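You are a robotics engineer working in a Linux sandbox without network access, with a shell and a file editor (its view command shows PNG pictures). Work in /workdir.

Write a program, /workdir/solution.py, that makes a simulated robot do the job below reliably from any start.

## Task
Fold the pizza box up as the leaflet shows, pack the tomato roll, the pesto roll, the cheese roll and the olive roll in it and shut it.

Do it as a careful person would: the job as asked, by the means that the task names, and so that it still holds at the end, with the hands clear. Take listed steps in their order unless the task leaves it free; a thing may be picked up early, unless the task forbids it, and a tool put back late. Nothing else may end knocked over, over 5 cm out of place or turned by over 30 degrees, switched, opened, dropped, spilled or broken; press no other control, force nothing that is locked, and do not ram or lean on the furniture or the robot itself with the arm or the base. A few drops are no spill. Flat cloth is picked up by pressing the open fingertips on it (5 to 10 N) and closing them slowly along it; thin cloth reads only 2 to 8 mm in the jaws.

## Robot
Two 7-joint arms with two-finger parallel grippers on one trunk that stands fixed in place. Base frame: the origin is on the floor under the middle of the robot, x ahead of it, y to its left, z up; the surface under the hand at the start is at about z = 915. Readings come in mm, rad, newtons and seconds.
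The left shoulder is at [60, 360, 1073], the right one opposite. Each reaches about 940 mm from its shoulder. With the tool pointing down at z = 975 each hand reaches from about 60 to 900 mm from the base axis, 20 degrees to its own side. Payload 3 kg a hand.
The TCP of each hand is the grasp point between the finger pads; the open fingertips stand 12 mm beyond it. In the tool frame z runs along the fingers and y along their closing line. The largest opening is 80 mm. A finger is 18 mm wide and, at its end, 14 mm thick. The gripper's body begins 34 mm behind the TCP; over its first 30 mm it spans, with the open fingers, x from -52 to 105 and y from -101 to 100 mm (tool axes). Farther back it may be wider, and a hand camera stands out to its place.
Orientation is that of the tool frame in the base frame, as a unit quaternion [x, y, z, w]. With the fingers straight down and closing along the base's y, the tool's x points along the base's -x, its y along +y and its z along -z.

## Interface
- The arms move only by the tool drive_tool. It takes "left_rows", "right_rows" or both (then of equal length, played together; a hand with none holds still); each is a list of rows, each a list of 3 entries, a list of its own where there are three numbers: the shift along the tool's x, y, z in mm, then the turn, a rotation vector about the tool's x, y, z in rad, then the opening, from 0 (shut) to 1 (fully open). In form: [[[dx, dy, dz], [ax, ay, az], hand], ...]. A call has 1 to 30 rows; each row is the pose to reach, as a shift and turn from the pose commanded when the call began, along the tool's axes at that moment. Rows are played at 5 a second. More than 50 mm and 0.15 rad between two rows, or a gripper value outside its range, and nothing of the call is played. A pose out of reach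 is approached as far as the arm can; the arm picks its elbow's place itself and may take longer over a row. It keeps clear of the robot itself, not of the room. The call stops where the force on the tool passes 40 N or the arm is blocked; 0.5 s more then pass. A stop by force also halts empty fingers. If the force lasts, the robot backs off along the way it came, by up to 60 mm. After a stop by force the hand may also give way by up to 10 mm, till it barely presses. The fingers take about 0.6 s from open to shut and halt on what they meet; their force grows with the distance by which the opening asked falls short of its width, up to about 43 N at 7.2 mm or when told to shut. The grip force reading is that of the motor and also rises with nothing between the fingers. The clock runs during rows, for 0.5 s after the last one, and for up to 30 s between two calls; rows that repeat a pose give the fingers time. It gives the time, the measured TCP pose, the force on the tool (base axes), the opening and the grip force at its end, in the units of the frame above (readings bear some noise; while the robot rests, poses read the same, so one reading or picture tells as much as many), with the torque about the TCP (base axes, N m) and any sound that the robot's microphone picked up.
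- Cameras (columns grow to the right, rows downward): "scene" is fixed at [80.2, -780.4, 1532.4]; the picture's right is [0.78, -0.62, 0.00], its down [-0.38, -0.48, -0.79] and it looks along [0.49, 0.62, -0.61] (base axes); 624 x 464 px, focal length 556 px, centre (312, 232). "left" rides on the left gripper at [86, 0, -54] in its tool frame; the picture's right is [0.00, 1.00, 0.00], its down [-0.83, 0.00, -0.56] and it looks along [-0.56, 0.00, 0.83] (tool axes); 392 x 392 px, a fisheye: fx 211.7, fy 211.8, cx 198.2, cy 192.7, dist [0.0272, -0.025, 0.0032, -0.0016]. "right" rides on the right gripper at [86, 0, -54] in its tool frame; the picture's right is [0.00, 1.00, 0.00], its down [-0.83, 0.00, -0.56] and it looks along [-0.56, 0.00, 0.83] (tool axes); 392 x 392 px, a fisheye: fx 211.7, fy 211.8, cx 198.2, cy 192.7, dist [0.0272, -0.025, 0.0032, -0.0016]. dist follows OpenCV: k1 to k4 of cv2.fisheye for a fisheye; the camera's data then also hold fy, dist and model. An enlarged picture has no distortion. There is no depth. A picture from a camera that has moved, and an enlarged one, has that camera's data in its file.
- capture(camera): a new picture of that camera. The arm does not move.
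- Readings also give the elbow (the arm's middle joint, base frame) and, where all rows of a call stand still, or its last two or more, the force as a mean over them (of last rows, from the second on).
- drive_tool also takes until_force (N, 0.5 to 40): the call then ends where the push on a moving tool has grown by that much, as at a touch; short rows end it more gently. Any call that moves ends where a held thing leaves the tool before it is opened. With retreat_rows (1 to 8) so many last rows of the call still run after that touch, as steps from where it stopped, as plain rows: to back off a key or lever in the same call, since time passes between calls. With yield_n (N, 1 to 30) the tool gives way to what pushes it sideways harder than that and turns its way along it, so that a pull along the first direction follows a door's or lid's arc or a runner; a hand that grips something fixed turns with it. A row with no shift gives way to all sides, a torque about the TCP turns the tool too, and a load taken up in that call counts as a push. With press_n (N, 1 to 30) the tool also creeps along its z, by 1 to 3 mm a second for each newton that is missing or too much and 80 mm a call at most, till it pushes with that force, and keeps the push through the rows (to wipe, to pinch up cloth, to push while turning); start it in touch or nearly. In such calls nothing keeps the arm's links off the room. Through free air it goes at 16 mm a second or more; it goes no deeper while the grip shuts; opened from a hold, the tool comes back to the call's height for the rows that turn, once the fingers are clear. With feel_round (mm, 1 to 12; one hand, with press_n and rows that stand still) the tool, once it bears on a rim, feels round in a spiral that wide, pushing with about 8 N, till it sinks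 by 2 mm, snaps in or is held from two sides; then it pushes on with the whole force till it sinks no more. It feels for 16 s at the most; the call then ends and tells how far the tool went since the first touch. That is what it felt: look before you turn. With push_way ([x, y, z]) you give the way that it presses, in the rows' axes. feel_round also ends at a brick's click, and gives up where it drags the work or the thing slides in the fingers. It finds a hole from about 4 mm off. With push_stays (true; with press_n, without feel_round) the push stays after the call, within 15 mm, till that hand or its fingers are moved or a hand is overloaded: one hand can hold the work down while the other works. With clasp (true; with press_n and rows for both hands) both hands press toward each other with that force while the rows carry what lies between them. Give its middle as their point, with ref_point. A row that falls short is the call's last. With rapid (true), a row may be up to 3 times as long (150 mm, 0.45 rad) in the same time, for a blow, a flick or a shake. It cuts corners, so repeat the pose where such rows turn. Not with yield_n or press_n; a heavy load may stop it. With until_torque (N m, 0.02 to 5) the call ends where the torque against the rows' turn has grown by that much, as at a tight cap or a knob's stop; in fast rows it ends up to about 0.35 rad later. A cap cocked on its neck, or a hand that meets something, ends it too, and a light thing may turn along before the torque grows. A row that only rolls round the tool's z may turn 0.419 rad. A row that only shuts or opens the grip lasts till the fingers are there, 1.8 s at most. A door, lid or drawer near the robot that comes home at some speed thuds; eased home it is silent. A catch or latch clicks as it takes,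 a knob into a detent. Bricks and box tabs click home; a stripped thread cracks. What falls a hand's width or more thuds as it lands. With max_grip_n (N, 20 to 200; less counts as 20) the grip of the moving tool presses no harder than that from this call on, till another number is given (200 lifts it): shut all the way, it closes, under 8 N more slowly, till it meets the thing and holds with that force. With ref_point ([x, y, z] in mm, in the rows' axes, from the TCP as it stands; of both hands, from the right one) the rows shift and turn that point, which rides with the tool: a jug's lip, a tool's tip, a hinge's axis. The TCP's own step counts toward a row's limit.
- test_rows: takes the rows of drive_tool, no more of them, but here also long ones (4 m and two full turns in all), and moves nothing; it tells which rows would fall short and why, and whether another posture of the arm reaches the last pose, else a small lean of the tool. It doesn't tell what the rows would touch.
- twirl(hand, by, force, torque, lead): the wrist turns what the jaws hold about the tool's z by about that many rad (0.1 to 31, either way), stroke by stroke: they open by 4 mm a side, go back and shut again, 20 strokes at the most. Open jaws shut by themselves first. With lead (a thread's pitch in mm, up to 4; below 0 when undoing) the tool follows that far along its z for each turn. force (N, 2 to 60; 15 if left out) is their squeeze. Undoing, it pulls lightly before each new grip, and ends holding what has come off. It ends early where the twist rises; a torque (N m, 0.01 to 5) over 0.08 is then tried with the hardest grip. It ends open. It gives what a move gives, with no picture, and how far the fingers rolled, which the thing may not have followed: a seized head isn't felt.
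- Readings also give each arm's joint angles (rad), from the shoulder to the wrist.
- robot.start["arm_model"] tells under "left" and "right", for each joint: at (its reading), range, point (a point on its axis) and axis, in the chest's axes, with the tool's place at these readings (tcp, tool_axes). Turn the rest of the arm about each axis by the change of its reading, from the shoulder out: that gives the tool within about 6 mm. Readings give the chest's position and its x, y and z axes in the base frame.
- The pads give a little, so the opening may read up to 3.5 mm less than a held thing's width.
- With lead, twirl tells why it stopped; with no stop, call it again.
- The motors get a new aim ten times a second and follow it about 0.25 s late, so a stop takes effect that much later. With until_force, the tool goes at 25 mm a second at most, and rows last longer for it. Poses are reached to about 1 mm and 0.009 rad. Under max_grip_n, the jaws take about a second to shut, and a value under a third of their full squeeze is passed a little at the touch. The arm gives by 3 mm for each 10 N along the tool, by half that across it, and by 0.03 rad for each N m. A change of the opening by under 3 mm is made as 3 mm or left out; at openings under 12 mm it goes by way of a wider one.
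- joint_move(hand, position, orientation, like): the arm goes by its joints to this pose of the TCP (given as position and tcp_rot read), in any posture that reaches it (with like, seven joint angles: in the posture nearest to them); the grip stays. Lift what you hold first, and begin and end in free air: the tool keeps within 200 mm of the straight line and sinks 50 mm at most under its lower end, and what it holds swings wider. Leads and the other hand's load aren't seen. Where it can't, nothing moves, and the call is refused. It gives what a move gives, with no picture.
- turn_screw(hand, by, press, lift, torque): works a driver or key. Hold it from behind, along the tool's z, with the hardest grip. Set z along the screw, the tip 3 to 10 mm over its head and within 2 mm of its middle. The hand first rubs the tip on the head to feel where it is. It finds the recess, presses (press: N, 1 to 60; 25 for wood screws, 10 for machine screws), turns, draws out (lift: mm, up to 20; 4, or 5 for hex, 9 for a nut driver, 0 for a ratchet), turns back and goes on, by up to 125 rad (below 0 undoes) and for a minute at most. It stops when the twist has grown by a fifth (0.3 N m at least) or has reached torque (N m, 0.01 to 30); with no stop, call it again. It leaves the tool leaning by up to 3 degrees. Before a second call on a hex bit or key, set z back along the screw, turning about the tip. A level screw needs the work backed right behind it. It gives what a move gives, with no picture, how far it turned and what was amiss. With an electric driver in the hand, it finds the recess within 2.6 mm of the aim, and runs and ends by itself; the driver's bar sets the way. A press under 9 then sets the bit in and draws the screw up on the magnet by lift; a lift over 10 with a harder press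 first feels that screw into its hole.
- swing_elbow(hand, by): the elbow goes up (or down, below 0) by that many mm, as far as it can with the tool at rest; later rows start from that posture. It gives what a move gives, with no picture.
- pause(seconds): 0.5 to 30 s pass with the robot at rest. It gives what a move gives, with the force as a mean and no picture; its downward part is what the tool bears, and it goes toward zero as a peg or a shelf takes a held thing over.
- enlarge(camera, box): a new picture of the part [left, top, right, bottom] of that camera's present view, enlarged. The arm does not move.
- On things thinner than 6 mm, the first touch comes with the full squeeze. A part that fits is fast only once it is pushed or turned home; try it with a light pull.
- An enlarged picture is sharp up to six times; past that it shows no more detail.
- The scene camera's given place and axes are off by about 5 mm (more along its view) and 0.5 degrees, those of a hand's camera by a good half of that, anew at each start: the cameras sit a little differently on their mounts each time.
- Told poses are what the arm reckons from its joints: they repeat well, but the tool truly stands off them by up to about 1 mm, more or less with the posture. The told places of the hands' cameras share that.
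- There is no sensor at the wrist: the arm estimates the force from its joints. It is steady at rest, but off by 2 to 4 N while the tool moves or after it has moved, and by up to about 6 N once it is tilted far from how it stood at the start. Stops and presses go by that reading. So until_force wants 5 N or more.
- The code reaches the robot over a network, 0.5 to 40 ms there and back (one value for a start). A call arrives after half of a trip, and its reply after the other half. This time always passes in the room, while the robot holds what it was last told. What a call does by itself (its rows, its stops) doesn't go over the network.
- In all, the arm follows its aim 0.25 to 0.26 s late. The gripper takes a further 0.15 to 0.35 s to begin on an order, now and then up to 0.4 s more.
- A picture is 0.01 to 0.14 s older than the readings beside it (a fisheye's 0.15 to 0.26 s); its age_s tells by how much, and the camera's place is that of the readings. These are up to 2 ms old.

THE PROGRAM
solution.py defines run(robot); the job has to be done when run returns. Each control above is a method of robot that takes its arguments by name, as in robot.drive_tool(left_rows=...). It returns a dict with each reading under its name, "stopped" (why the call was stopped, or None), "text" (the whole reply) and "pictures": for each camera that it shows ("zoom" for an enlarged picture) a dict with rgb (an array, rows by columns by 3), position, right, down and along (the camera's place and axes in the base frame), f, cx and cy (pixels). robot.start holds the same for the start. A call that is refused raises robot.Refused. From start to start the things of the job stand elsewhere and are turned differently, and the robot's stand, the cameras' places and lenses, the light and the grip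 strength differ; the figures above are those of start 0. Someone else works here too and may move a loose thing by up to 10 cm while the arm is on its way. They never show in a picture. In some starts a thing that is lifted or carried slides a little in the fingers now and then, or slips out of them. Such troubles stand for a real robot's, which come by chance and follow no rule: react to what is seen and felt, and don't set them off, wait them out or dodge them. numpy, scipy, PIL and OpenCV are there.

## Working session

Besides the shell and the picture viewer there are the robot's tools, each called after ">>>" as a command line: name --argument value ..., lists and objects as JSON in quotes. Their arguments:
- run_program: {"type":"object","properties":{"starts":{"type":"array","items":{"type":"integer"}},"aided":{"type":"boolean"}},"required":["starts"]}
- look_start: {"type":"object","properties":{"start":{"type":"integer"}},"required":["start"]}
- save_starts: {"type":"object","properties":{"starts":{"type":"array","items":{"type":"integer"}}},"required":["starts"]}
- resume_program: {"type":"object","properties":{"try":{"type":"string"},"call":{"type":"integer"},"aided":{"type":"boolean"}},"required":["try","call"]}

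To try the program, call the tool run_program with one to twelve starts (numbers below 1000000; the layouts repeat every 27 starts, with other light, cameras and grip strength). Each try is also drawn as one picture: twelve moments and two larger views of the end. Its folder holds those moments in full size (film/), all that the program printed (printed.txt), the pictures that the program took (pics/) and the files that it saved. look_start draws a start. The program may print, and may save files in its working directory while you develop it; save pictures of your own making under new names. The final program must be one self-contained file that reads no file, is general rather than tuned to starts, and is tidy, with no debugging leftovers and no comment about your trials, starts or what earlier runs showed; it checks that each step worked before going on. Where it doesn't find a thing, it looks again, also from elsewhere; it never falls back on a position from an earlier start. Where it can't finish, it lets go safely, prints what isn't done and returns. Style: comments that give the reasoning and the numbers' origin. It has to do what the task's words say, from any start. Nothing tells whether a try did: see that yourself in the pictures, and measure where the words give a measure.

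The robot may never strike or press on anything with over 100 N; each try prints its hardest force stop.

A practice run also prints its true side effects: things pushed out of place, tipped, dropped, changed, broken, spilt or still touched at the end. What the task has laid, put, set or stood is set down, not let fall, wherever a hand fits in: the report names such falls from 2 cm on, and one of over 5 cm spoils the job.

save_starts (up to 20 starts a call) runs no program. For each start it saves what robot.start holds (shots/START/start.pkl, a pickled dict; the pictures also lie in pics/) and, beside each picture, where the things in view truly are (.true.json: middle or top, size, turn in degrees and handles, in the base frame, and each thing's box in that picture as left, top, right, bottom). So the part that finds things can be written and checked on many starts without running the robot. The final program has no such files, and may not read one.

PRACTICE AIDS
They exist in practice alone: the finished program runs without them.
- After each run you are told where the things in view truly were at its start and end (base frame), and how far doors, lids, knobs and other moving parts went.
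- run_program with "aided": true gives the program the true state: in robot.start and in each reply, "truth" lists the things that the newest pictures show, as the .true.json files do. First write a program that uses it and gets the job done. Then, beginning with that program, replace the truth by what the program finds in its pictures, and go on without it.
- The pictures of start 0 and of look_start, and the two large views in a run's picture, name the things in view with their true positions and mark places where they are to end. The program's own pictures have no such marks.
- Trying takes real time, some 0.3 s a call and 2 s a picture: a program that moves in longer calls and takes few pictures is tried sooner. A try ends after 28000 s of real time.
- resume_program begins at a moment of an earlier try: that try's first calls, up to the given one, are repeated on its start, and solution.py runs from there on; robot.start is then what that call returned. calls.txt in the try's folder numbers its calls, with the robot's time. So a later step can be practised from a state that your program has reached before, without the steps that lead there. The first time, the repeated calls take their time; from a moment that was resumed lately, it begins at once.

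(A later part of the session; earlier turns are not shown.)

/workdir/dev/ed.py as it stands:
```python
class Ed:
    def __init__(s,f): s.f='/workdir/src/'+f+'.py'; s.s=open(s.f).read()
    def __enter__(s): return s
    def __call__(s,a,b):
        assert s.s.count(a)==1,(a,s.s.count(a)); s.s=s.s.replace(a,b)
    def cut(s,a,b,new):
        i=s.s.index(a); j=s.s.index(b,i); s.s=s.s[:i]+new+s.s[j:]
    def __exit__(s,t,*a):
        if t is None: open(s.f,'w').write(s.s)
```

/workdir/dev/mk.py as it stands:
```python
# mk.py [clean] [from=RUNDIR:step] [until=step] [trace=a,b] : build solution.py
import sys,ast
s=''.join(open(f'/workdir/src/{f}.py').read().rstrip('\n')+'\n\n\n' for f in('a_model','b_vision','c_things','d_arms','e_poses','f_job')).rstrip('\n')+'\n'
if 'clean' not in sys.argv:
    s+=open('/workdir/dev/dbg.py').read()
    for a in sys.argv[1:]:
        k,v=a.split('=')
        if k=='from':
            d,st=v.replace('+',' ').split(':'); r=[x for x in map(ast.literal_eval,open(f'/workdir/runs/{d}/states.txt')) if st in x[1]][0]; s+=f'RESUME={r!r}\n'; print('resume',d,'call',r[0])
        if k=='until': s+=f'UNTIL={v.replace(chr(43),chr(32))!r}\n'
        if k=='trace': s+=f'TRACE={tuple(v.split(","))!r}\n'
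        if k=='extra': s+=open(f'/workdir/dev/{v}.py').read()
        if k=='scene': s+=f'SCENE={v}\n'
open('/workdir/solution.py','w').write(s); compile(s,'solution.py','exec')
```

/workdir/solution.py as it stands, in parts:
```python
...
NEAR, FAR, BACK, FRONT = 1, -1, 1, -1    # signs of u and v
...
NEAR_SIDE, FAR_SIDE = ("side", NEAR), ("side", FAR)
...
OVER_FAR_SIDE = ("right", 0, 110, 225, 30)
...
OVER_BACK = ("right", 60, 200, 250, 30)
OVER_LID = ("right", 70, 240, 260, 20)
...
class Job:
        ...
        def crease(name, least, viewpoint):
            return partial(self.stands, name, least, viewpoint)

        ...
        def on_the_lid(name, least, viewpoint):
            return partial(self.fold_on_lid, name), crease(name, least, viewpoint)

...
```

```bash
cd /workdir; cat > /tmp/e1.py <<'EOF'
exec(open('/workdir/dev/ed.py').read())
with Ed('f_job') as e:
    e('crease(FAR_SIDE, 5, OVER_FAR_SIDE)', 'crease(FAR_SIDE, 3, OVER_FAR_SIDE)')
    e('crease(("ear", s, BACK), 78, OVER_BACK)', 'crease(("ear", s, BACK), 76, OVER_BACK)')
    e('*on_the_lid(("wing", FAR), 75, OVER_LID)', '*on_the_lid(("wing", FAR), 72, OVER_LID)')
    e('*on_the_lid(("wing", NEAR), 75, OVER_LID)', '*on_the_lid(("wing", NEAR), 72, OVER_LID)')
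    e('''The least angles are two thirds to five sixths
        of what the card keeps; with less, the step after wouldn't work."""''',
      '''Each least angle lies between what the crease
        had before and what it should keep, with room for a picture's error of some degrees."""''')
EOF
python3 /tmp/e1.py; python3 dev/mk.py clean; wc -l solution.py; awk 'length>100' solution.py; python3 -m pyflakes solution.py 2>&1 | head; cat src/b_vision.py
```

```text
1702 solution.py
python3.13: No module named pyflakes
# -------------------------------------------------------------------------------- vision
# Hue is (log G/R, log B/G), counted from that of the gripper's white body, which is in every
# hand picture.  It hardly changes with the light: card reads (-0.3, -0.52) and the wooden counter
# (-0.5, -1.05).  Only in deep shade, where card is lit by other card, its hue is deeper.

CARD_HUE, SHADE_HUE, HUE_SPREAD = (-0.30, -0.52), (-0.10, -0.18), (0.14, 0.16)
MOUNT_ERROR = np.array([3, 3, 5, 0.3, 0.3, 0.3])    # mm and degrees, from the task


class Camera(NamedTuple):
    white: np.ndarray    # the colour that it gives the gripper's body in the start's free light
    mount: np.ndarray    # shift and turn by which it sits off its told place, in its own axes

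    @classmethod
    def of(cls, picture):
        return cls(np.median(picture["rgb"][365:385, 170:230].reshape(-1, 3), axis=0), np.zeros(6))


class View:
    """A picture of a hand camera."""

    def __init__(self, picture, camera):
        self.lens, (self.white, self.mount) = picture, camera
        self.rgb = picture["rgb"].astype(np.float32)
        self.told_axes = np.column_stack([picture[k] for k in ("right", "down", "along")])

    def place(self, mount=None):
        mount = self.mount if mount is None else mount
        return (self.lens["position"] + self.told_axes @ mount[:3],
                self.told_axes @ turn(mount[3:], 1))

    def project(self, points, mount=None):
        position, axes = self.place(mount)
        seen = (points - position) @ axes
        off_axis = np.minimum(np.arctan2(np.hypot(seen[..., 0], seen[..., 1]), seen[..., 2]), 1.6)
        radius = off_axis * np.polyval([*self.lens["dist"][::-1], 1], off_axis ** 2)
        return (unit(seen[..., :2]) * radius[..., None] * [self.lens["f"], self.lens["fy"]]
                + [self.lens["cx"], self.lens["cy"]])

    def shows(self, pixels):
        """Whether pixels are inside the lens's circle, and above or between the open fingers."""
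        x, y = pixels[..., 0], pixels[..., 1]
        inside = np.hypot(x - self.lens["cx"], y - self.lens["cy"]) < 212
        lowest = np.where(np.abs(x - self.lens["cx"]) < 48, 280, 243)
        return inside & (x > 6) & (x < 385) & (y > 6) & (y < lowest)

    def colour(self, pixels):
        grid = pixels.reshape(len(pixels), -1, 2).astype(np.float32)
        return cv2.remap(self.rgb, grid, None, cv2.INTER_LINEAR).reshape(*pixels.shape[:-1], 3)

    def hue(self, rgb):
        return np.diff(np.log(rgb + 2) - np.log(self.white + 2), axis=-1)

    def cardness(self, rgb):
        shade = np.interp(rgb[..., :1] / self.white[0], [0.2, 0.35], [1, 0])
        off = (self.hue(rgb) - CARD_HUE - shade * SHADE_HUE) / HUE_SPREAD
        return np.exp(-0.5 * (off ** 2).sum(-1))

    @cached_property
    def evidence(self):
        """For each pixel, 1 for card, -1 for anything else and 0 where it is hidden."""
        pixels = np.stack(np.meshgrid(*map(np.arange, self.rgb.shape[1::-1])), -1)
        card = self.cardness(cv2.blur(self.rgb, (3, 3)))
        return np.minimum(card / 0.35 - 1, 1) * self.shows(pixels)

    def cover(self, frame, angles):
        """How many more pixels of card than of anything else the box would cover."""
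        shape = self.project(frame.to_room(rim_points(angles)[0]))
        return (self.evidence * shadow_of(shape, self.evidence.shape)).sum()

    def from_above(self, frame, us, vs, z):
        """The level plane at height z, resampled on a grid: colours, and where it is seen."""
        grid = np.stack([*np.meshgrid(us, vs, indexing="ij"), np.full((len(us), len(vs)), z)], -1)
        pixels = self.project(frame.to_room(grid))
        return self.colour(pixels), self.shows(pixels)


def shadow_of(pixels, shape):
    """Mask of what the box covers, from its rim points' pixels."""
    mask = np.zeros(shape, np.uint8)
    ends = np.cumsum([len(rim[0]) for rim in RIMS.values()])[:-1]
    for outline in np.split(np.round(pixels * 8).astype(np.int32), ends):
        cv2.fillPoly(mask, [outline], 1, shift=3)
    return mask


class Contour:
    """The box's outer contour as a view should show it, matched to the edges it does show."""

    def __init__(self, view, frame, angles, search):
        points, along, normal = rim_points(angles)
        pixels = view.project(frame.to_room(points))
        tangent = unit(view.project(frame.to_room(points + along)) - pixels)
        out = tangent[:, ::-1] * [1, -1]
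        mask = shadow_of(pixels, view.rgb.shape[:2])

        def covered(where):
            x, y = np.clip(np.round(where).astype(int), 0, len(mask) - 1).T
            return mask[y, x].astype(int)

        outward = covered(pixels - 3 * out) - covered(pixels + 3 * out)
        self.index = np.flatnonzero((outward != 0) & view.shows(pixels))
        self.view, self.out = view, (out * outward[:, None])[self.index]
        # Of the card's two faces, the one that stands farther out makes the contour.
        bulge = (view.project(frame.to_room(points + normal)) - pixels)[self.index]
        self.face = MID * np.sign((bulge * self.out).sum(1))[:, None]
        self.edge = self.pixels(frame, points, normal)
        self.clear = np.zeros(len(self.index), bool)
        if len(self.index):
            self.match(tangent[self.index], search)

    def pixels(self, frame, points, normal, mount=None):
        on_face = points[self.index] + self.face * normal[self.index]
        return self.view.project(frame.to_room(on_face), mount)

    def match(self, tangent, search):
        """Across the contour, take the steepest change that has card inside and none outside."""
        steps = np.arange(-search - 3, search + 3.1, 0.5)
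        lines = self.edge[:, None] + steps[:, None] * self.out[:, None]
        rgb = np.mean([self.view.colour(lines + k * tangent[:, None]) for k in span(-2, 2, 1)], 0)
        card = self.view.cardness((rgb[:, :-2] + rgb[:, 1:-1] + rgb[:, 2:]) / 3)
        contrast = np.clip(card[:, :-10] - card[:, 10:], 0, 1)
        slope = np.linalg.norm(np.sqrt(rgb[:, 7:-5]) - np.sqrt(rgb[:, 5:-7]), axis=-1)
        score = contrast * slope
        best = np.clip(score.argmax(1), 1, score.shape[1] - 2)
        rows = np.arange(len(best))[:, None]
        near = best[:, None] + [-1, 0, 1]
        weight = score[rows, near] ** 2 + 1e-9
        self.edge = self.edge + self.out * ((steps[6:-6][near] * weight).sum(1)
                                            / weight.sum(1))[:, None]
        self.clear = contrast[rows[:, 0], best] > 0.3

    def misses(self, frame, points, normal, mount=None):
        """Pixels by which the model stands off the clear edges."""
        off = self.pixels(frame, points, normal, mount) - self.edge
        return (off * self.out).sum(1)[self.clear]


class Fit(NamedTuple):
    frame: Frame
    angles: dict
    mount: np.ndarray
    share: float    # how much of the expected contour was found in its place
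    doubt: float    # mm by which the base's corners might be off, for a pixel of noise


def fit_box(views, frame, angles, free=(), calibrate=False, searches=(12, 6, 3, 3)):
    """Fit the box's place to its contour in some views of one camera; with it the angles of
    the `free` creases, and the camera's mount if the views allow to `calibrate`.  Edges are
    sought so many pixels either side of the contour, round by round."""
    def unpack(p):
        bent = {**angles, **dict(zip(free, p[3:]))}
        return Frame(*p[:3]), bent, p[-6:] if calibrate else views[0].mount

    def misses(p, contours):
        place, bent, mount = unpack(p)
        points, _, normal = rim_points(bent)
        return np.concatenate([c.misses(place, points, normal, mount) for c in contours])

    def cost(p, contours):
        return np.r_[misses(p, contours), (p - start) / leeway]

    # The leeway only keeps what the views don't show from drifting.
    start = np.r_[frame, [angles.get(name, 0) for name in free], np.zeros(6 * calibrate)]
    leeway = np.r_[20, 20, 10, np.full(len(free), 4), MOUNT_ERROR[:6 * calibrate]]
    p = start
    for search in searches:
        place, bent, mount = unpack(p)
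        contours = [Contour(View(v.lens, (v.white, mount)), place, bent, search) for v in views]
        result = least_squares(cost, p, args=(contours,), loss="cauchy", f_scale=search / 4,
                               bounds=(start - 5 * leeway, start + 5 * leeway),
                               x_scale=leeway, max_nfev=8)
        p = result.x
    found = np.sum(np.abs(misses(p, contours)) < 1.5)
    spread = np.diag(np.linalg.inv(result.jac.T @ result.jac + np.diag(leeway ** -2.0)))
    doubt = np.sqrt(spread[:3] @ [1, 1, np.radians(END) ** 2])
    return Fit(*unpack(p), found / max(1, sum(len(c.index) for c in contours)), doubt)


def match_box(view, frame, angles, unsure):
    """The best fit from a guess.  A wide search for edges makes up for a poor guess, but can be
    led off by shadows, so a narrow one is tried too.  The `unsure` creases are tried as expected,
    at the angles that `unsure` gives for a failed fold, and as gauged.  Till the camera is
    calibrated, its mount is fitted as well."""
    def fitted(frame, shape):
        return max((fit_box([view], frame, shape, unsure, not view.mount.any(), searches)
                    for searches in ((4, 3, 3), (12, 6, 3, 3))), key=lambda fit: fit.share)

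    def merit(fit):    # two angles may put a panel's edge on one line; its ends then differ
        gain = view.cover(fit.frame, fit.angles) - view.cover(expected.frame, expected.angles)
        return fit.share + 0.1 * np.tanh(gain / 250)

    expected = fitted(frame, angles)
    if not unsure:
        return expected
    fit = max(expected, fitted(frame, {**angles, **unsure}), key=merit)
    gauged = dict(fit.angles)
    for name in [*unsure] * min(2, len(unsure)):    # one panel may hide another
        gauged[name] = gauge_crease(view, fit.frame, gauged, name)
    return max(fit, fitted(fit.frame, gauged), key=merit)


def search_box(view, frame, angles, reach, yaws):
    """Coarse place of the box within `reach` of a guess: where its shape, laid on the counter
    as this view would see it, has card just inside its border and none just outside."""
    cell, half = 4.0, 400
    grid = np.arange(-half - reach, half + reach + 1, cell)
    rgb, seen = view.from_above(frame, grid, grid, 2 * MID)
    card = cv2.medianBlur(view.cardness(rgb).astype(np.float32), 3)
    evidence = ((card - 0.4) * seen).astype(np.float32)
    eye = frame.from_room(view.place()[0])
    best = (-np.inf, frame)
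    for yaw in yaws:
        points = rim_points(angles)[0] @ turn(Z, yaw).T
        flat = eye + (points - eye) * ((eye[2] - 2 * MID) / np.maximum(eye[2] - points[:, 2:], 20))
        size = int(2 * half / cell) + 1
        mask = shadow_of((flat[:, 1::-1] + half) / cell, (size, size)).astype(np.float32)
        score = cv2.matchTemplate(evidence, mask - cv2.blur(mask, (11, 11)), cv2.TM_CCORR)
        _, peak, _, (column, row) = cv2.minMaxLoc(score)
        if peak > best[0]:
            best = (peak, frame.moved(row * cell - reach, column * cell - reach, yaw))
    return best[1]


def gauge_crease(view, frame, angles, name):
    """The angle of one crease at which the box's shape covers the most card and the least else.
    Of angles that do about equally well, as when the panel stands in front of other card, it is
    the one nearest to that expected."""
    candidates = span(0, 117, 3)
    scores = np.array([view.cover(frame, {**angles, name: angle}) for angle in candidates])
    return min(candidates[scores > scores.max() - 40], key=lambda a: abs(a - angles[name]))


def gauge_ear(view, frame, angles, name):
    """An ear is seen edge on, and in front of other card.  What shows its angle is the line along
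    which the flutes in its cut upper edge come and go, every 6 mm."""
    _, s, t = name
    grey = np.log(view.rgb[..., 1] + 10)
    edge = np.array([[s * 132.5, t * v, MID] for v in span(94, 121, 1)])

    def ripple(angle):
        axes, shift = folded({**angles, name: angle})[name]
        pixels = view.project(frame.to_room(edge @ axes.T + shift))
        line = cv2.remap(grey, pixels[None].astype(np.float32), None, cv2.INTER_LINEAR)[0]
        return np.median(np.abs(line[6:] + line[:-6] - 2 * line[3:-3]))

    return max(span(-8, 104, 2), key=ripple)
```

```bash
cd /workdir; cat src/e_poses.py; cat dev/mk.py
```

```text
# ----------------------------------------------------------------------- poses at the box

NEAR_CREASE = np.array([SIDE, 0, MID])
FAR_CREASE = np.array([-SIDE, 0, MID])
FRONT_CREASE = np.array([0, -END, MID])
BACK_CREASE = np.array([0, END, MID])
BALANCE = 60.0    # v of the flat blank's centre of weight


def side_grip(hand, angle, v, slant, gap, depth=24):
    """The near side, which stands at `angle`, held by its faces `depth` mm from its crease.
    The slant, in the side's own plane, keeps the wrist away from the other hand."""
    u, z = NEAR_CREASE[::2] + depth * ray(angle)
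    heading = -90 if hand == "left" else 90
    return Pose([u, v, z], turn(Y, 90 - angle) @ turn(X, slant) @ down(heading), gap)


def lifted(grip, angle, side_angle):
    """A grip on the flat near side, with the base raised about the far crease."""
    return grip.turned(-Y, side_angle - angle, NEAR_CREASE).turned(-Y, angle, FAR_CREASE)


def far_side_push(angle):
    """Shut fingers behind the far side, from upright on at its face.  Before that they lift its
    edge by friction, for which they bear on it by 3 mm while it is low."""
    out, z = NEAR_CREASE[::2] + (47.5 if angle < 90 else 36) * ray(angle) + MID * ray(angle - 90)
    bearing = np.interp(angle, [26, 60], [3, 0])
    return Pose([bearing - out - HALF, -15, max(2.5, z - 11 * (angle < 90))], down(180), 0)


def ear_axes(s, t, angle):
    """The outer face's normal and the direction of an ear on an upright side."""
    cos, sin = ray(angle)
    return np.array([s * cos, t * sin, 0]), np.array([-s * sin, t * cos, 0])


def far_ear_push(t, angle, side_angle, off=0):
    """One pad of the open hand on a far ear, low down: pushed high up, the ear would lever the
    side over and jam its own corner on the floor.  The hand turns with it up to 90 degrees."""
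    height, heading = 8 + 7 * ray(min(angle, 90))[1], min(angle, 90)
    normal, along = ear_axes(FAR, t, angle)
    root = np.array([-SIDE - height / np.tan(np.radians(side_angle)), t * EAR, height])
    pad = root + 36 * along + (MID + HALF * ray(angle - heading)[1] + off) * normal
    closing = ear_axes(FAR, t, heading)[0]
    lean = turn(np.cross(Z, closing), 9 * (1 - heading / 90))
    return Pose(pad - OPEN / 2 * lean @ closing, lean @ down(90 - t * heading), OPEN)


def near_ear_push(t, angle, side_angle, off=0):
    """The same for a near ear, by the shut fingers' edge, which leaves the other hand room."""
    heading = min(angle, 100)
    normal, along = ear_axes(NEAR, t, angle)
    root = np.array([SIDE + 30 / np.tan(np.radians(side_angle)), t * EAR,
                     12 + 7 * ray(min(angle, 90))[1]])
    tip = root + 38 * along + (MID + ray(angle - heading) @ [HALF, 18] + off) * normal
    return Pose(tip, down(t * heading) @ turn(Y, -9), 0)


def frontward(angle):
    """(v, z) direction of a panel that has been folded up from the front by `angle`."""
    return ray(angle) * [-1, 1]


def inner_wall_point(bend, distance):
    """(v, z) on the inner wall's outer face, with the front wall upright and the two creases
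    above it bent by `bend` together."""
    return (FRONT_CREASE[1:] + WALL * frontward(90) + WALL_TOP * frontward(90 + bend / 2)
            + distance * frontward(90 + bend) + MID * frontward(bend))


FRONT_U = 30.0    # the left hand works the front wall this far off its middle, to spare reach


def front_finger(point, gap, behind):
    """The left hand upright, with the point `behind` the pad of its lid-side finger at (v, z)."""
    return Pose([FRONT_U, point[0] - gap / 2 - behind, point[1]], down(), gap)


def front_raise(angle):
    """That finger behind the end of the flat inner wall.  Steered by its end, the front wall
    can't overshoot and sweep the ears in."""
    v, z = FRONT_CREASE[1:] + (WALL + WALL_TOP + INNER) * frontward(angle) - [MID, 11]
    return front_finger((v, max(z, 28)), 50, FINGER)


def front_bend(bend):
    return front_finger(inner_wall_point(bend, 37 + max(0, bend - 60) / 3), 50, FINGER)


def front_pinch(bend):
    """As the inner wall goes down, the other finger comes up to the front wall."""
    v, z = inner_wall_point(bend, np.interp(bend, [90, 120, 154], [32, 35, 47]))
    return front_finger((v, z), v + END + 2 + max(0, 120 - bend) / 5, 0)


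def front_hook(angle, lean=0, gap=OPEN):
    """That other finger behind the front wall's top; a lean lifts the lid-side one."""
    corner = FRONT_CREASE[1:] + WALL * frontward(angle) - [MID, 9]
    return Pose(np.r_[FRONT_U, corner + gap / 2 * ray(lean)], turn(X, lean) @ down(), gap)


def front_grip(gap, z=20):
    """Astride the finished front wall, which is 9 mm thick."""
    return Pose([FRONT_U, -88.5, z], down(), gap)


def hook(out, crease, inner, outer):
    """The open hand astride a crease of the lid that lies `crease` mm along the way `out`.
    `inner` is where the back corner of one fingertip is, on the lid, and `outer` where the pad's
    corner of the other is, both as (out from the crease, z).  The pads stand proud of the
    fingers, so that the outer one's upper ledge can take an edge along."""
    inner, outer = np.array(inner, float), np.array(outer, float)
    across = unit(outer - inner)
    gap = np.linalg.norm(outer - inner) - FINGER
    distance, z = outer - across * gap / 2
    middle, heading = (240 * Y, -90) if out[0] else (0 * Y, 0)    # of a wing's straight part
    roll = turn(np.cross(out, Z), np.degrees(np.arctan2(across[1], across[0])))
    return Pose(middle + out * (crease + distance) + z * Z, roll @ down(heading), min(OPEN, gap))


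def hook_on(name, inner, outer):
    return hook(*PANELS[name][1:3], inner, outer)


def hook_stroke(name, part):
    """The hook on its way from under a flat panel (part 0) to where that is at 156 degrees (6)."""
    outer = [(25, 4), (16.5, 10), (6.5, 16), (-3.5, 22), (-13.5, 24), (-21.5, 20), (-25.5, 16)]
    return hook_on(name, (-67.5, 4), [np.interp(part, range(7), c) for c in zip(*outer)])


def hook_approach(name, angle):
    """The hook's way down, on which its inner finger takes the lid along from that angle."""
    end = hook_on(name, (-47, 42), (43, 8))
    radius = np.linalg.norm((end.tip - BACK_CREASE)[1:])
    way = [Pose(np.r_[end.tip[0], BACK_CREASE[1:] + radius * ray(a + 8)],
                turn(X, min(15, a / 2)) @ end.axes, OPEN) for a in span(angle, 15, 10)]
    return [way[0].shifted(z=45), *way, end]


def hook_reach(name, angle):
    way = hook_approach(name, angle)
    return [way[0], way[-1], hook_stroke(name, 0), hook_stroke(name, 5)]


def lid_end_hook(angle):
    """The outer pad's ledge under the flap's end, with the back wall and lid raised by `angle`."""
    across = ray(np.interp(angle, [0, 20, 45, 97], [-19, 0, 0, -42]))
    edge = (BACK_CREASE[1:] + np.interp(angle, [45, 97], [248, 240]) * ray(angle)
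            + MID * ray(angle - 90))
    outer = edge - np.interp(angle, [55, 80], [18, 0]) * across[::-1] * [-1, 1]
    return hook(Y, 0, outer - (OPEN + FINGER) * across, outer)


def edges_on(point, lean):
    """Both open fingertips side by side, with their lid-side edges (for a lean to the front)
    or their front edges (for a negative one) at (v, z)."""
    return Pose(np.r_[0, point] - np.sign(lean) * HALF * np.r_[0, ray(lean)],
                turn(X, lean) @ down(90), OPEN)


def behind_lid(angle):
    """Fingertips behind the lid's end, where it rises at `angle` in line with the back wall."""
    return edges_on(BACK_CREASE[1:] + (WALL + LID) * ray(angle) + MID * ray(angle - 90)
                    - 18 * ray(max(angle, 60)), -30)


def on_lid(wall_angle, slope, distance):
    """(v, z) on the lid's outer face; `slope` is 0 for a shut lid and 90 for an upright one."""
    return (BACK_CREASE[1:] + WALL * ray(wall_angle) + distance * frontward(slope)
            + MID * frontward(slope + 90))


def in_file(point, lean=30, behind=0):
    """The open fingers one behind the other, leaning back, with the point `behind` the front
    finger's pad at (v, z)."""
    return Pose(np.r_[0, point + (OPEN / 2 + behind) * ray(-lean)], turn(X, -lean) @ down(), OPEN)


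def lid_pinch(slope):
    """The front finger on the lid, with the other's pad behind the back wall."""
    return in_file(np.array([END + MID, 32.4]) + OPEN * frontward(13 + slope), 13 + slope)


def front_stop():
    """The left fingertips against the front wall, so that the box can't slide off."""
    return edges_on((-END - MID, 46), 60)


def ear_pinch(s, u, v, gap, z=12):
    """The fingers astride a back ear and its side, leaning away from the other wrist."""
    return Pose([s * u, v, z], down(90 - 17.5 * s) @ turn(Y, -10), gap)


# A roll on each of these leaves 14 mm to the next and 25 mm to the walls: room for fingers
# that stand on the box's diagonal.
PLACES = 33.0 * np.array([(FAR, BACK), (NEAR, BACK), (FAR, FRONT), (NEAR, FRONT)])
ROLL_OPEN, ROLL_HEIGHT = 66, 12    # the fingertips are then 2 mm above the tin's rim


def over_roll(spot, heading=0, lean=0):
    """The fingers astride a roll, leaning to the camera's side."""
    height = ROLL_HEIGHT + (HALF - 3) * ray(lean)[1]    # the fingertips have 3 mm chamfers
    return Pose(np.r_[spot, height], down(heading) @ turn(Y, -lean), ROLL_OPEN)


def over_place(place):
    return over_roll(place, -45 * np.sign(place[0] * place[1])).shifted(z=-1)


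def finger_room(spot, heading, others):
    """mm from the open fingers astride a roll to the nearest other roll or wall of the box."""
    points = np.array([spot + s * (ROLL_OPEN / 2 + depth) * ray(heading + 90) + side * ray(heading)
                       for s in (1, -1) for depth in span(0, FINGER, 5) for side in (-HALF, HALF)])
    to_walls = np.abs(np.abs(points).max(1) - SIDE - 1.5) - 4.5
    return min([to_walls.min()] + [np.linalg.norm(points - o, axis=1).min() - ROLL for o in others])


def is_packed(spot):
    """Whether a roll lies within the walls and leaves the other three places free."""
    return np.all(np.abs(spot) >= ROLL) and np.all(np.abs(spot) < SIDE - ROLL + 8)
# mk.py [clean] [from=RUNDIR:step] [until=step] [trace=a,b] : build solution.py
import sys,ast
s=''.join(open(f'/workdir/src/{f}.py').read().rstrip('\n')+'\n\n\n' for f in('a_model','b_vision','c_things','d_arms','e_poses','f_job')).rstrip('\n')+'\n'
if 'clean' not in sys.argv:
    s+=open('/workdir/dev/dbg.py').read()
    for a in sys.argv[1:]:
        k,v=a.split('=')
        if k=='from':
            d,st=v.replace('+',' ').split(':'); r=[x for x in map(ast.literal_eval,open(f'/workdir/runs/{d}/states.txt')) if st in x[1]][0]; s+=f'RESUME={r!r}\n'; print('resume',d,'call',r[0])
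        if k=='until': s+=f'UNTIL={v.replace(chr(43),chr(32))!r}\n'
        if k=='trace': s+=f'TRACE={tuple(v.split(","))!r}\n'
        if k=='extra': s+=open(f'/workdir/dev/{v}.py').read()
        if k=='scene': s+=f'SCENE={v}\n'
open('/workdir/solution.py','w').write(s); compile(s,'solution.py','exec')
```

```bash
cd /workdir; cat dev/dbg.py; cat dev/sum.py; ls runs | tail -20
```

```text
# ===== development harness (not part of the program) =====
import pickle, base64, traceback
np.set_printoptions(precision=1, suppress=True, linewidth=200)
_log = open('log.txt', 'w')
def L(*a):
    _log.write(' '.join(str(x) for x in a) + '\n'); _log.flush()
def _tn(name):
    if isinstance(name, str):
        return 'pizza box ' + {'front': 'front wall', 'top': 'wall top', 'inner': 'inner wall', 'back': 'back wall', 'lid': 'lid', 'flap': 'lid flap'}[name]
    side = 'right' if name[1] == 1 else 'left'
    return f'pizza box {side} ' + ('side' if name[0] == 'side' else 'lid wing' if name[0] == 'wing' else ('back' if name[2] == 1 else 'front') + ' ear')
class Spy:
    def __init__(s, r, n=0):
        s.r = r; s.n = n; s.start = r.start; s.Refused = r.Refused; s.T = {}; s.t = r.start.get('t', 0)
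    def __getattr__(s, k):
        def call(**a):
            s.n += 1
            r = getattr(s.r, k)(**a)
            s.t = r.get('t', s.t); s.last = r
            if r.get('truth') and r.get('pictures'): s.T = {t['name']: t for t in r['truth']}
            return r
        return call
    def angles(s):
        sh = lambda n: n[10:].replace('right ', 'N').replace('left ', 'F').replace('lid ', '').replace('front ear', 'fe').replace('back ear', 'be').replace(' wall', '').replace('wall ', '')
        return ' '.join(f"{sh(n)}={t['now']:.0f}" for n, t in sorted(s.T.items()) if 'now' in t and n.startswith('pizza') and abs(t['now']) > .5)
def _err(job, fr=None):
    b = job.robot.T.get('pizza box'); fr = fr or job.box
    if not b: return ''
    d = fr.from_room([*b['centre'][:2], TABLE])
    return f"true-est u {d[0]:.1f} v {d[1]:.1f} yaw {wrap(b['yaw'] - fr.yaw):.1f} tilt {b['tilt']}"
def _wrap(cls, name, after):
    f = getattr(cls, name)
    def g(s, *a, **k):
        r = f(s, *a, **k); after(s, r, *a, **k); return r
    setattr(cls, name, g)
_fits = []
_fit_box = fit_box
def fit_box(*a, **k):
    f = _fit_box(*a, **k); _fits.append(f); return f
_jfit = Job.fit
def _fit(s, view, anywhere=False):
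    _fits.clear(); free = list(s.unsure); other = dict(s.unsure); before = (tuple(s.box), dict(s.angles)); r = _jfit(s, view, anywhere)
    f = next((f for f in _fits if f.frame is s.box), None) or max(_fits, key=lambda f: f.share)
    pickle.dump(dict(lens=dict(view.lens), white=view.white, mount=view.mount.copy(), frame=tuple(f.frame), angles=dict(f.angles), free=free, other=other, before=before, T=s.robot.T), open(f'v{s.robot.n}.pkl', 'wb'))
    sh = lambda k: k if isinstance(k, str) else k[0] + ''.join('+' if x > 0 else '-' for x in k[1:])
    L(f"  #{s.robot.n} fit {'ok' if r else 'BAD'} {np.array(f.frame)} share {f.share:.2f} doubt {f.doubt:.1f}", *[f"{sh(k)}:{(s.angles if r else f.angles)[k]:.0f}/{s.robot.T.get(_tn(k), {}).get('now', '')}" for k in free], _err(s, f.frame), '|', s.robot.angles())
    return r
Job.fit = _fit
_wrap(Job, 'calibrate', lambda s, r, h, v: L('  calib', h, s.cameras[h].mount, f'share {_fits[-1].share:.2f}', _err(s)))
_wrap(Job, 'measure_room', lambda s, r: L('  room', *[s.counter.to_room([0, s.room[w], 0])[1].round() for w in (FRONT, BACK)], 'counter', np.array(s.counter)))
_wrap(Job, 'slide', lambda s, r, *a, **k: L('  at', np.array(s.box), 'depth', -s.counter.from_room([s.box.x, s.box.y, TABLE])[0].round()))
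_wrap(Job, 'count_packed', lambda s, r: L('  packed', np.array(s.packed).tolist(), 'astray', np.array(s.astray).tolist()))
_wrap(Job, 'loose_rolls', lambda s, r: L('  loose', np.round(r).tolist(), 'true', [s.box.from_room(s.robot.T[k + ' roll']['centre']).round().tolist() for k in FILLINGS if k + ' roll' in s.robot.T]))
_print = print
def print(*a):
    L('!!', *a); _print(' '.join(map(str, a))[:170])
_mv = Arms.move; _jl = open('joints.txt', 'w')
def _move(s, frame, **k):
    hs = [h for h in SHOULDERS if h in k]; aim = {h: k[h][-1] for h in hs}
    who = [f for f in traceback.extract_stack() if f.name not in ('move', '_move')][-1]
    try: return _mv(s, frame, **k)
    finally:
        r = s.reading; o = []
        for h in hs:
            m = frame.from_room(s.measured(h, 0).tip)
            o.append(f"{h[0].upper()} {m} e {m - aim[h].tip} F {frame.axes.T @ r[h + '_ft_force']} w {r[h + '_gripper_width']} g {r[h + '_grip_force']}")
        x = [l for l in r['text'].split('\n') if l.startswith('heard') or 'reach' in l]
        L(f"    {'M' if x else 'm'}{s.robot.n} {who.name}:{who.lineno} t{r['t']:.0f}", *o, ('STOP ' + r['stopped'][:110]) if r['stopped'] else '', x or '')
        _jl.write(f"{s.robot.n} {who.name}:{who.lineno} " + ' '.join(f"{h[0].upper()} q {np.array(r[h + '_joint angles'])} el {np.round(r[h + '_elbow']).astype(int)}" for h in SHOULDERS) + '\n'); _jl.flush()
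        if TRACE and who.name in TRACE:
            s.robot.capture(camera='scene'); L('      >', s.robot.angles())
Arms.move = _move
TRACE = (); RESUME = None; UNTIL = None; SCENE = False
_att = Job.attempt; _steps = Job.steps; _init = Job.__init__; _sf = open('states.txt', 'w')
class _Until(Exception): pass
def _attempt(job, title, action, check):
    st = {k: (tuple(v) if isinstance(v, Frame) else v) for k, v in job.__dict__.items() if k in ('box', 'counter', 'angles', 'unsure', 'room', 'holder', 'packed', 'astray')}
    st['cameras'] = {h: tuple(c) for h, c in job.cameras.items()}
    st['aim'] = {h: tuple(p) for h, p in job.arms.aim.items()}; st['clicks'] = job.arms.clicks
    st['start'] = {k: v for k, v in job.robot.start.items() if k.endswith(('_position', '_tcp_rot', 'angles'))}
    _sf.write(repr((job.robot.n, title, base64.b64encode(pickle.dumps(st)).decode())) + '\n'); _sf.flush()
    if UNTIL and UNTIL in title: raise _Until
    L(f'== {title} call {job.robot.n} t {job.robot.t:.0f}')
    _att(job, title, action, check)
    if SCENE: job.robot.capture(camera='scene'); L('  end', job.robot.angles(), _err(job))
def _jsteps(job):
    st = _steps(job)
    return st[[s[0] for s in st].index(RESUME[1]):] if RESUME else st
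def _jinit(job, robot):
    _init(job, robot)
    if RESUME:
        st = pickle.loads(base64.b64decode(RESUME[2])); robot.start.update(st.pop('start'))
        job.arms.reading = robot.last; job.arms.aim = {h: Pose(*p) for h, p in st.pop('aim').items()}; job.arms.clicks = st.pop('clicks')
        job.__dict__.update(st); job.unsure = {k: job.angles[k] for k in job.unsure}; job.cameras = {h: Camera(*c) for h, c in job.cameras.items()}; job.box = Frame(*job.box); job.counter = job.counter and Frame(*job.counter)
Job.attempt = _attempt; Job.steps = _jsteps; Job.__init__ = _jinit
_run = run; _spy = []
def run(robot):
    spy = Spy(robot, RESUME[0] if RESUME else 0); _spy[:] = [spy]
    if RESUME:
        spy.start = dict(spy.pause(seconds=0.5)); spy.start['pictures'] = {h: {'rgb': np.zeros((392, 392, 3))} for h in SHOULDERS}
    try: _run(spy)
    except _Until: pass
    except Exception as e:
        print('CRASH', repr(e)[:120], [f'{f.name}:{f.lineno}' for f in traceback.extract_tb(e.__traceback__)][-4:]); L(traceback.format_exc())
    spy.capture(camera='scene'); L('  end t', spy.t, spy.angles())
_fr = find_rolls
def find_rolls(view, frame, around, reach):
    r = _fr(view, frame, around, reach)
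    if reach == 90: L('  near rolls', np.round([x.spot - around for x in r]).tolist(), 'true', [np.round(frame.from_room(t['centre'])[:2] - around, 1).tolist() for n, t in _spy[0].T.items() if n.endswith(' roll') and np.abs(frame.from_room(t['centre'])[:2] - around).max() < 20])
    return r
# sum.py GLOB : margins of the runs
import glob,re,sys,numpy as np,collections
ang=collections.defaultdict(list)
for d in sorted(glob.glob('runs/'+sys.argv[1])):
    t=open(d+'/log.txt').read(); L=t.split('\n'); step=''; out=[]; sh=[]; errs=[]; F=[]
    for l in L:
        if l.startswith('=='): step=l[3:].split(' call')[0]
        m=re.match(r'\s+#(\d+) fit (\w+) .* share ([\d.]+) doubt ([\d.]+)(.*)',l)
        if m:
            if m[2]=='BAD': out.append(f'BAD#{m[1]}({step[-12:]})')
            else: sh.append((float(m[3]),step[-14:],m[1]))
            for k,a,b in re.findall(r'(\S+):(-?\d+)/(-?[\d.]*)',m[5]): ang[step[:4]+step[-14:],k].append((int(a),float(b) if b else np.nan))
            e=re.search(r'true-est u (\S+) v (\S+) yaw (\S+)',l)
            if e and 'find the' not in step and m[2]=='ok': errs.append((max(abs(float(e[1])),abs(float(e[2]))),step[-14:],m[1]))
        m=re.match(r'\s+[mM](\d+) (\w+):',l)
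        if m:
            for f in re.findall(r'F \[(.*?)\]',l): F.append((round(np.linalg.norm([float(x) for x in f.split()])),m[2]))
            if 'out of reach' in l: out.append(f'reach#{m[1]}:{m[2]}')
            if 'STOP' in l and 'held thing' not in l and 'as much as' not in l: out.append(f'stop#{m[1]}:{m[2]}')
            if 'as much as' in l and m[2] not in('press_lid',): out.append(f'touch#{m[1]}:{m[2]}')
            if 'thud' in l or 'crack' in l: out.append(f'THUD#{m[1]}:{m[2]}')
    c=open(d+'/calls.txt').read()
    print(d[5:],'share',min(sh),'err',max(errs),'F',max(F),'jm',c.count('joint_move'),'swing',c.count('swing'),'seat',len(re.findall('seat_tabs',t)),'tuck',len(re.findall('tuck_flap',t)),*out)
if len(sys.argv)>2:
    for k,v in ang.items():
        v=np.array(v); dd=v[:,0]-v[:,1]; dd=dd[~np.isnan(dd)]
        print(k,'est',v[:,0].min(),v[:,0].max(),'true',*(np.round([np.nanmin(v[:,1]),np.nanmax(v[:,1])]) if len(dd) else []),'err',*(np.round([dd.min(),dd.max()]) if len(dd) else []))
074_start5
074_start9
075_start11
076_start11
077_start12
077_start13
077_start5
077_start9
078_start12
078_start9
079_start9
080_start27
080_start28
080_start33
080_start35
080_start36
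080_start37
080_start38
080_start39
081_start9
```

```bash
cd /workdir; python3 dev/mk.py
```

```text
(no output)
```

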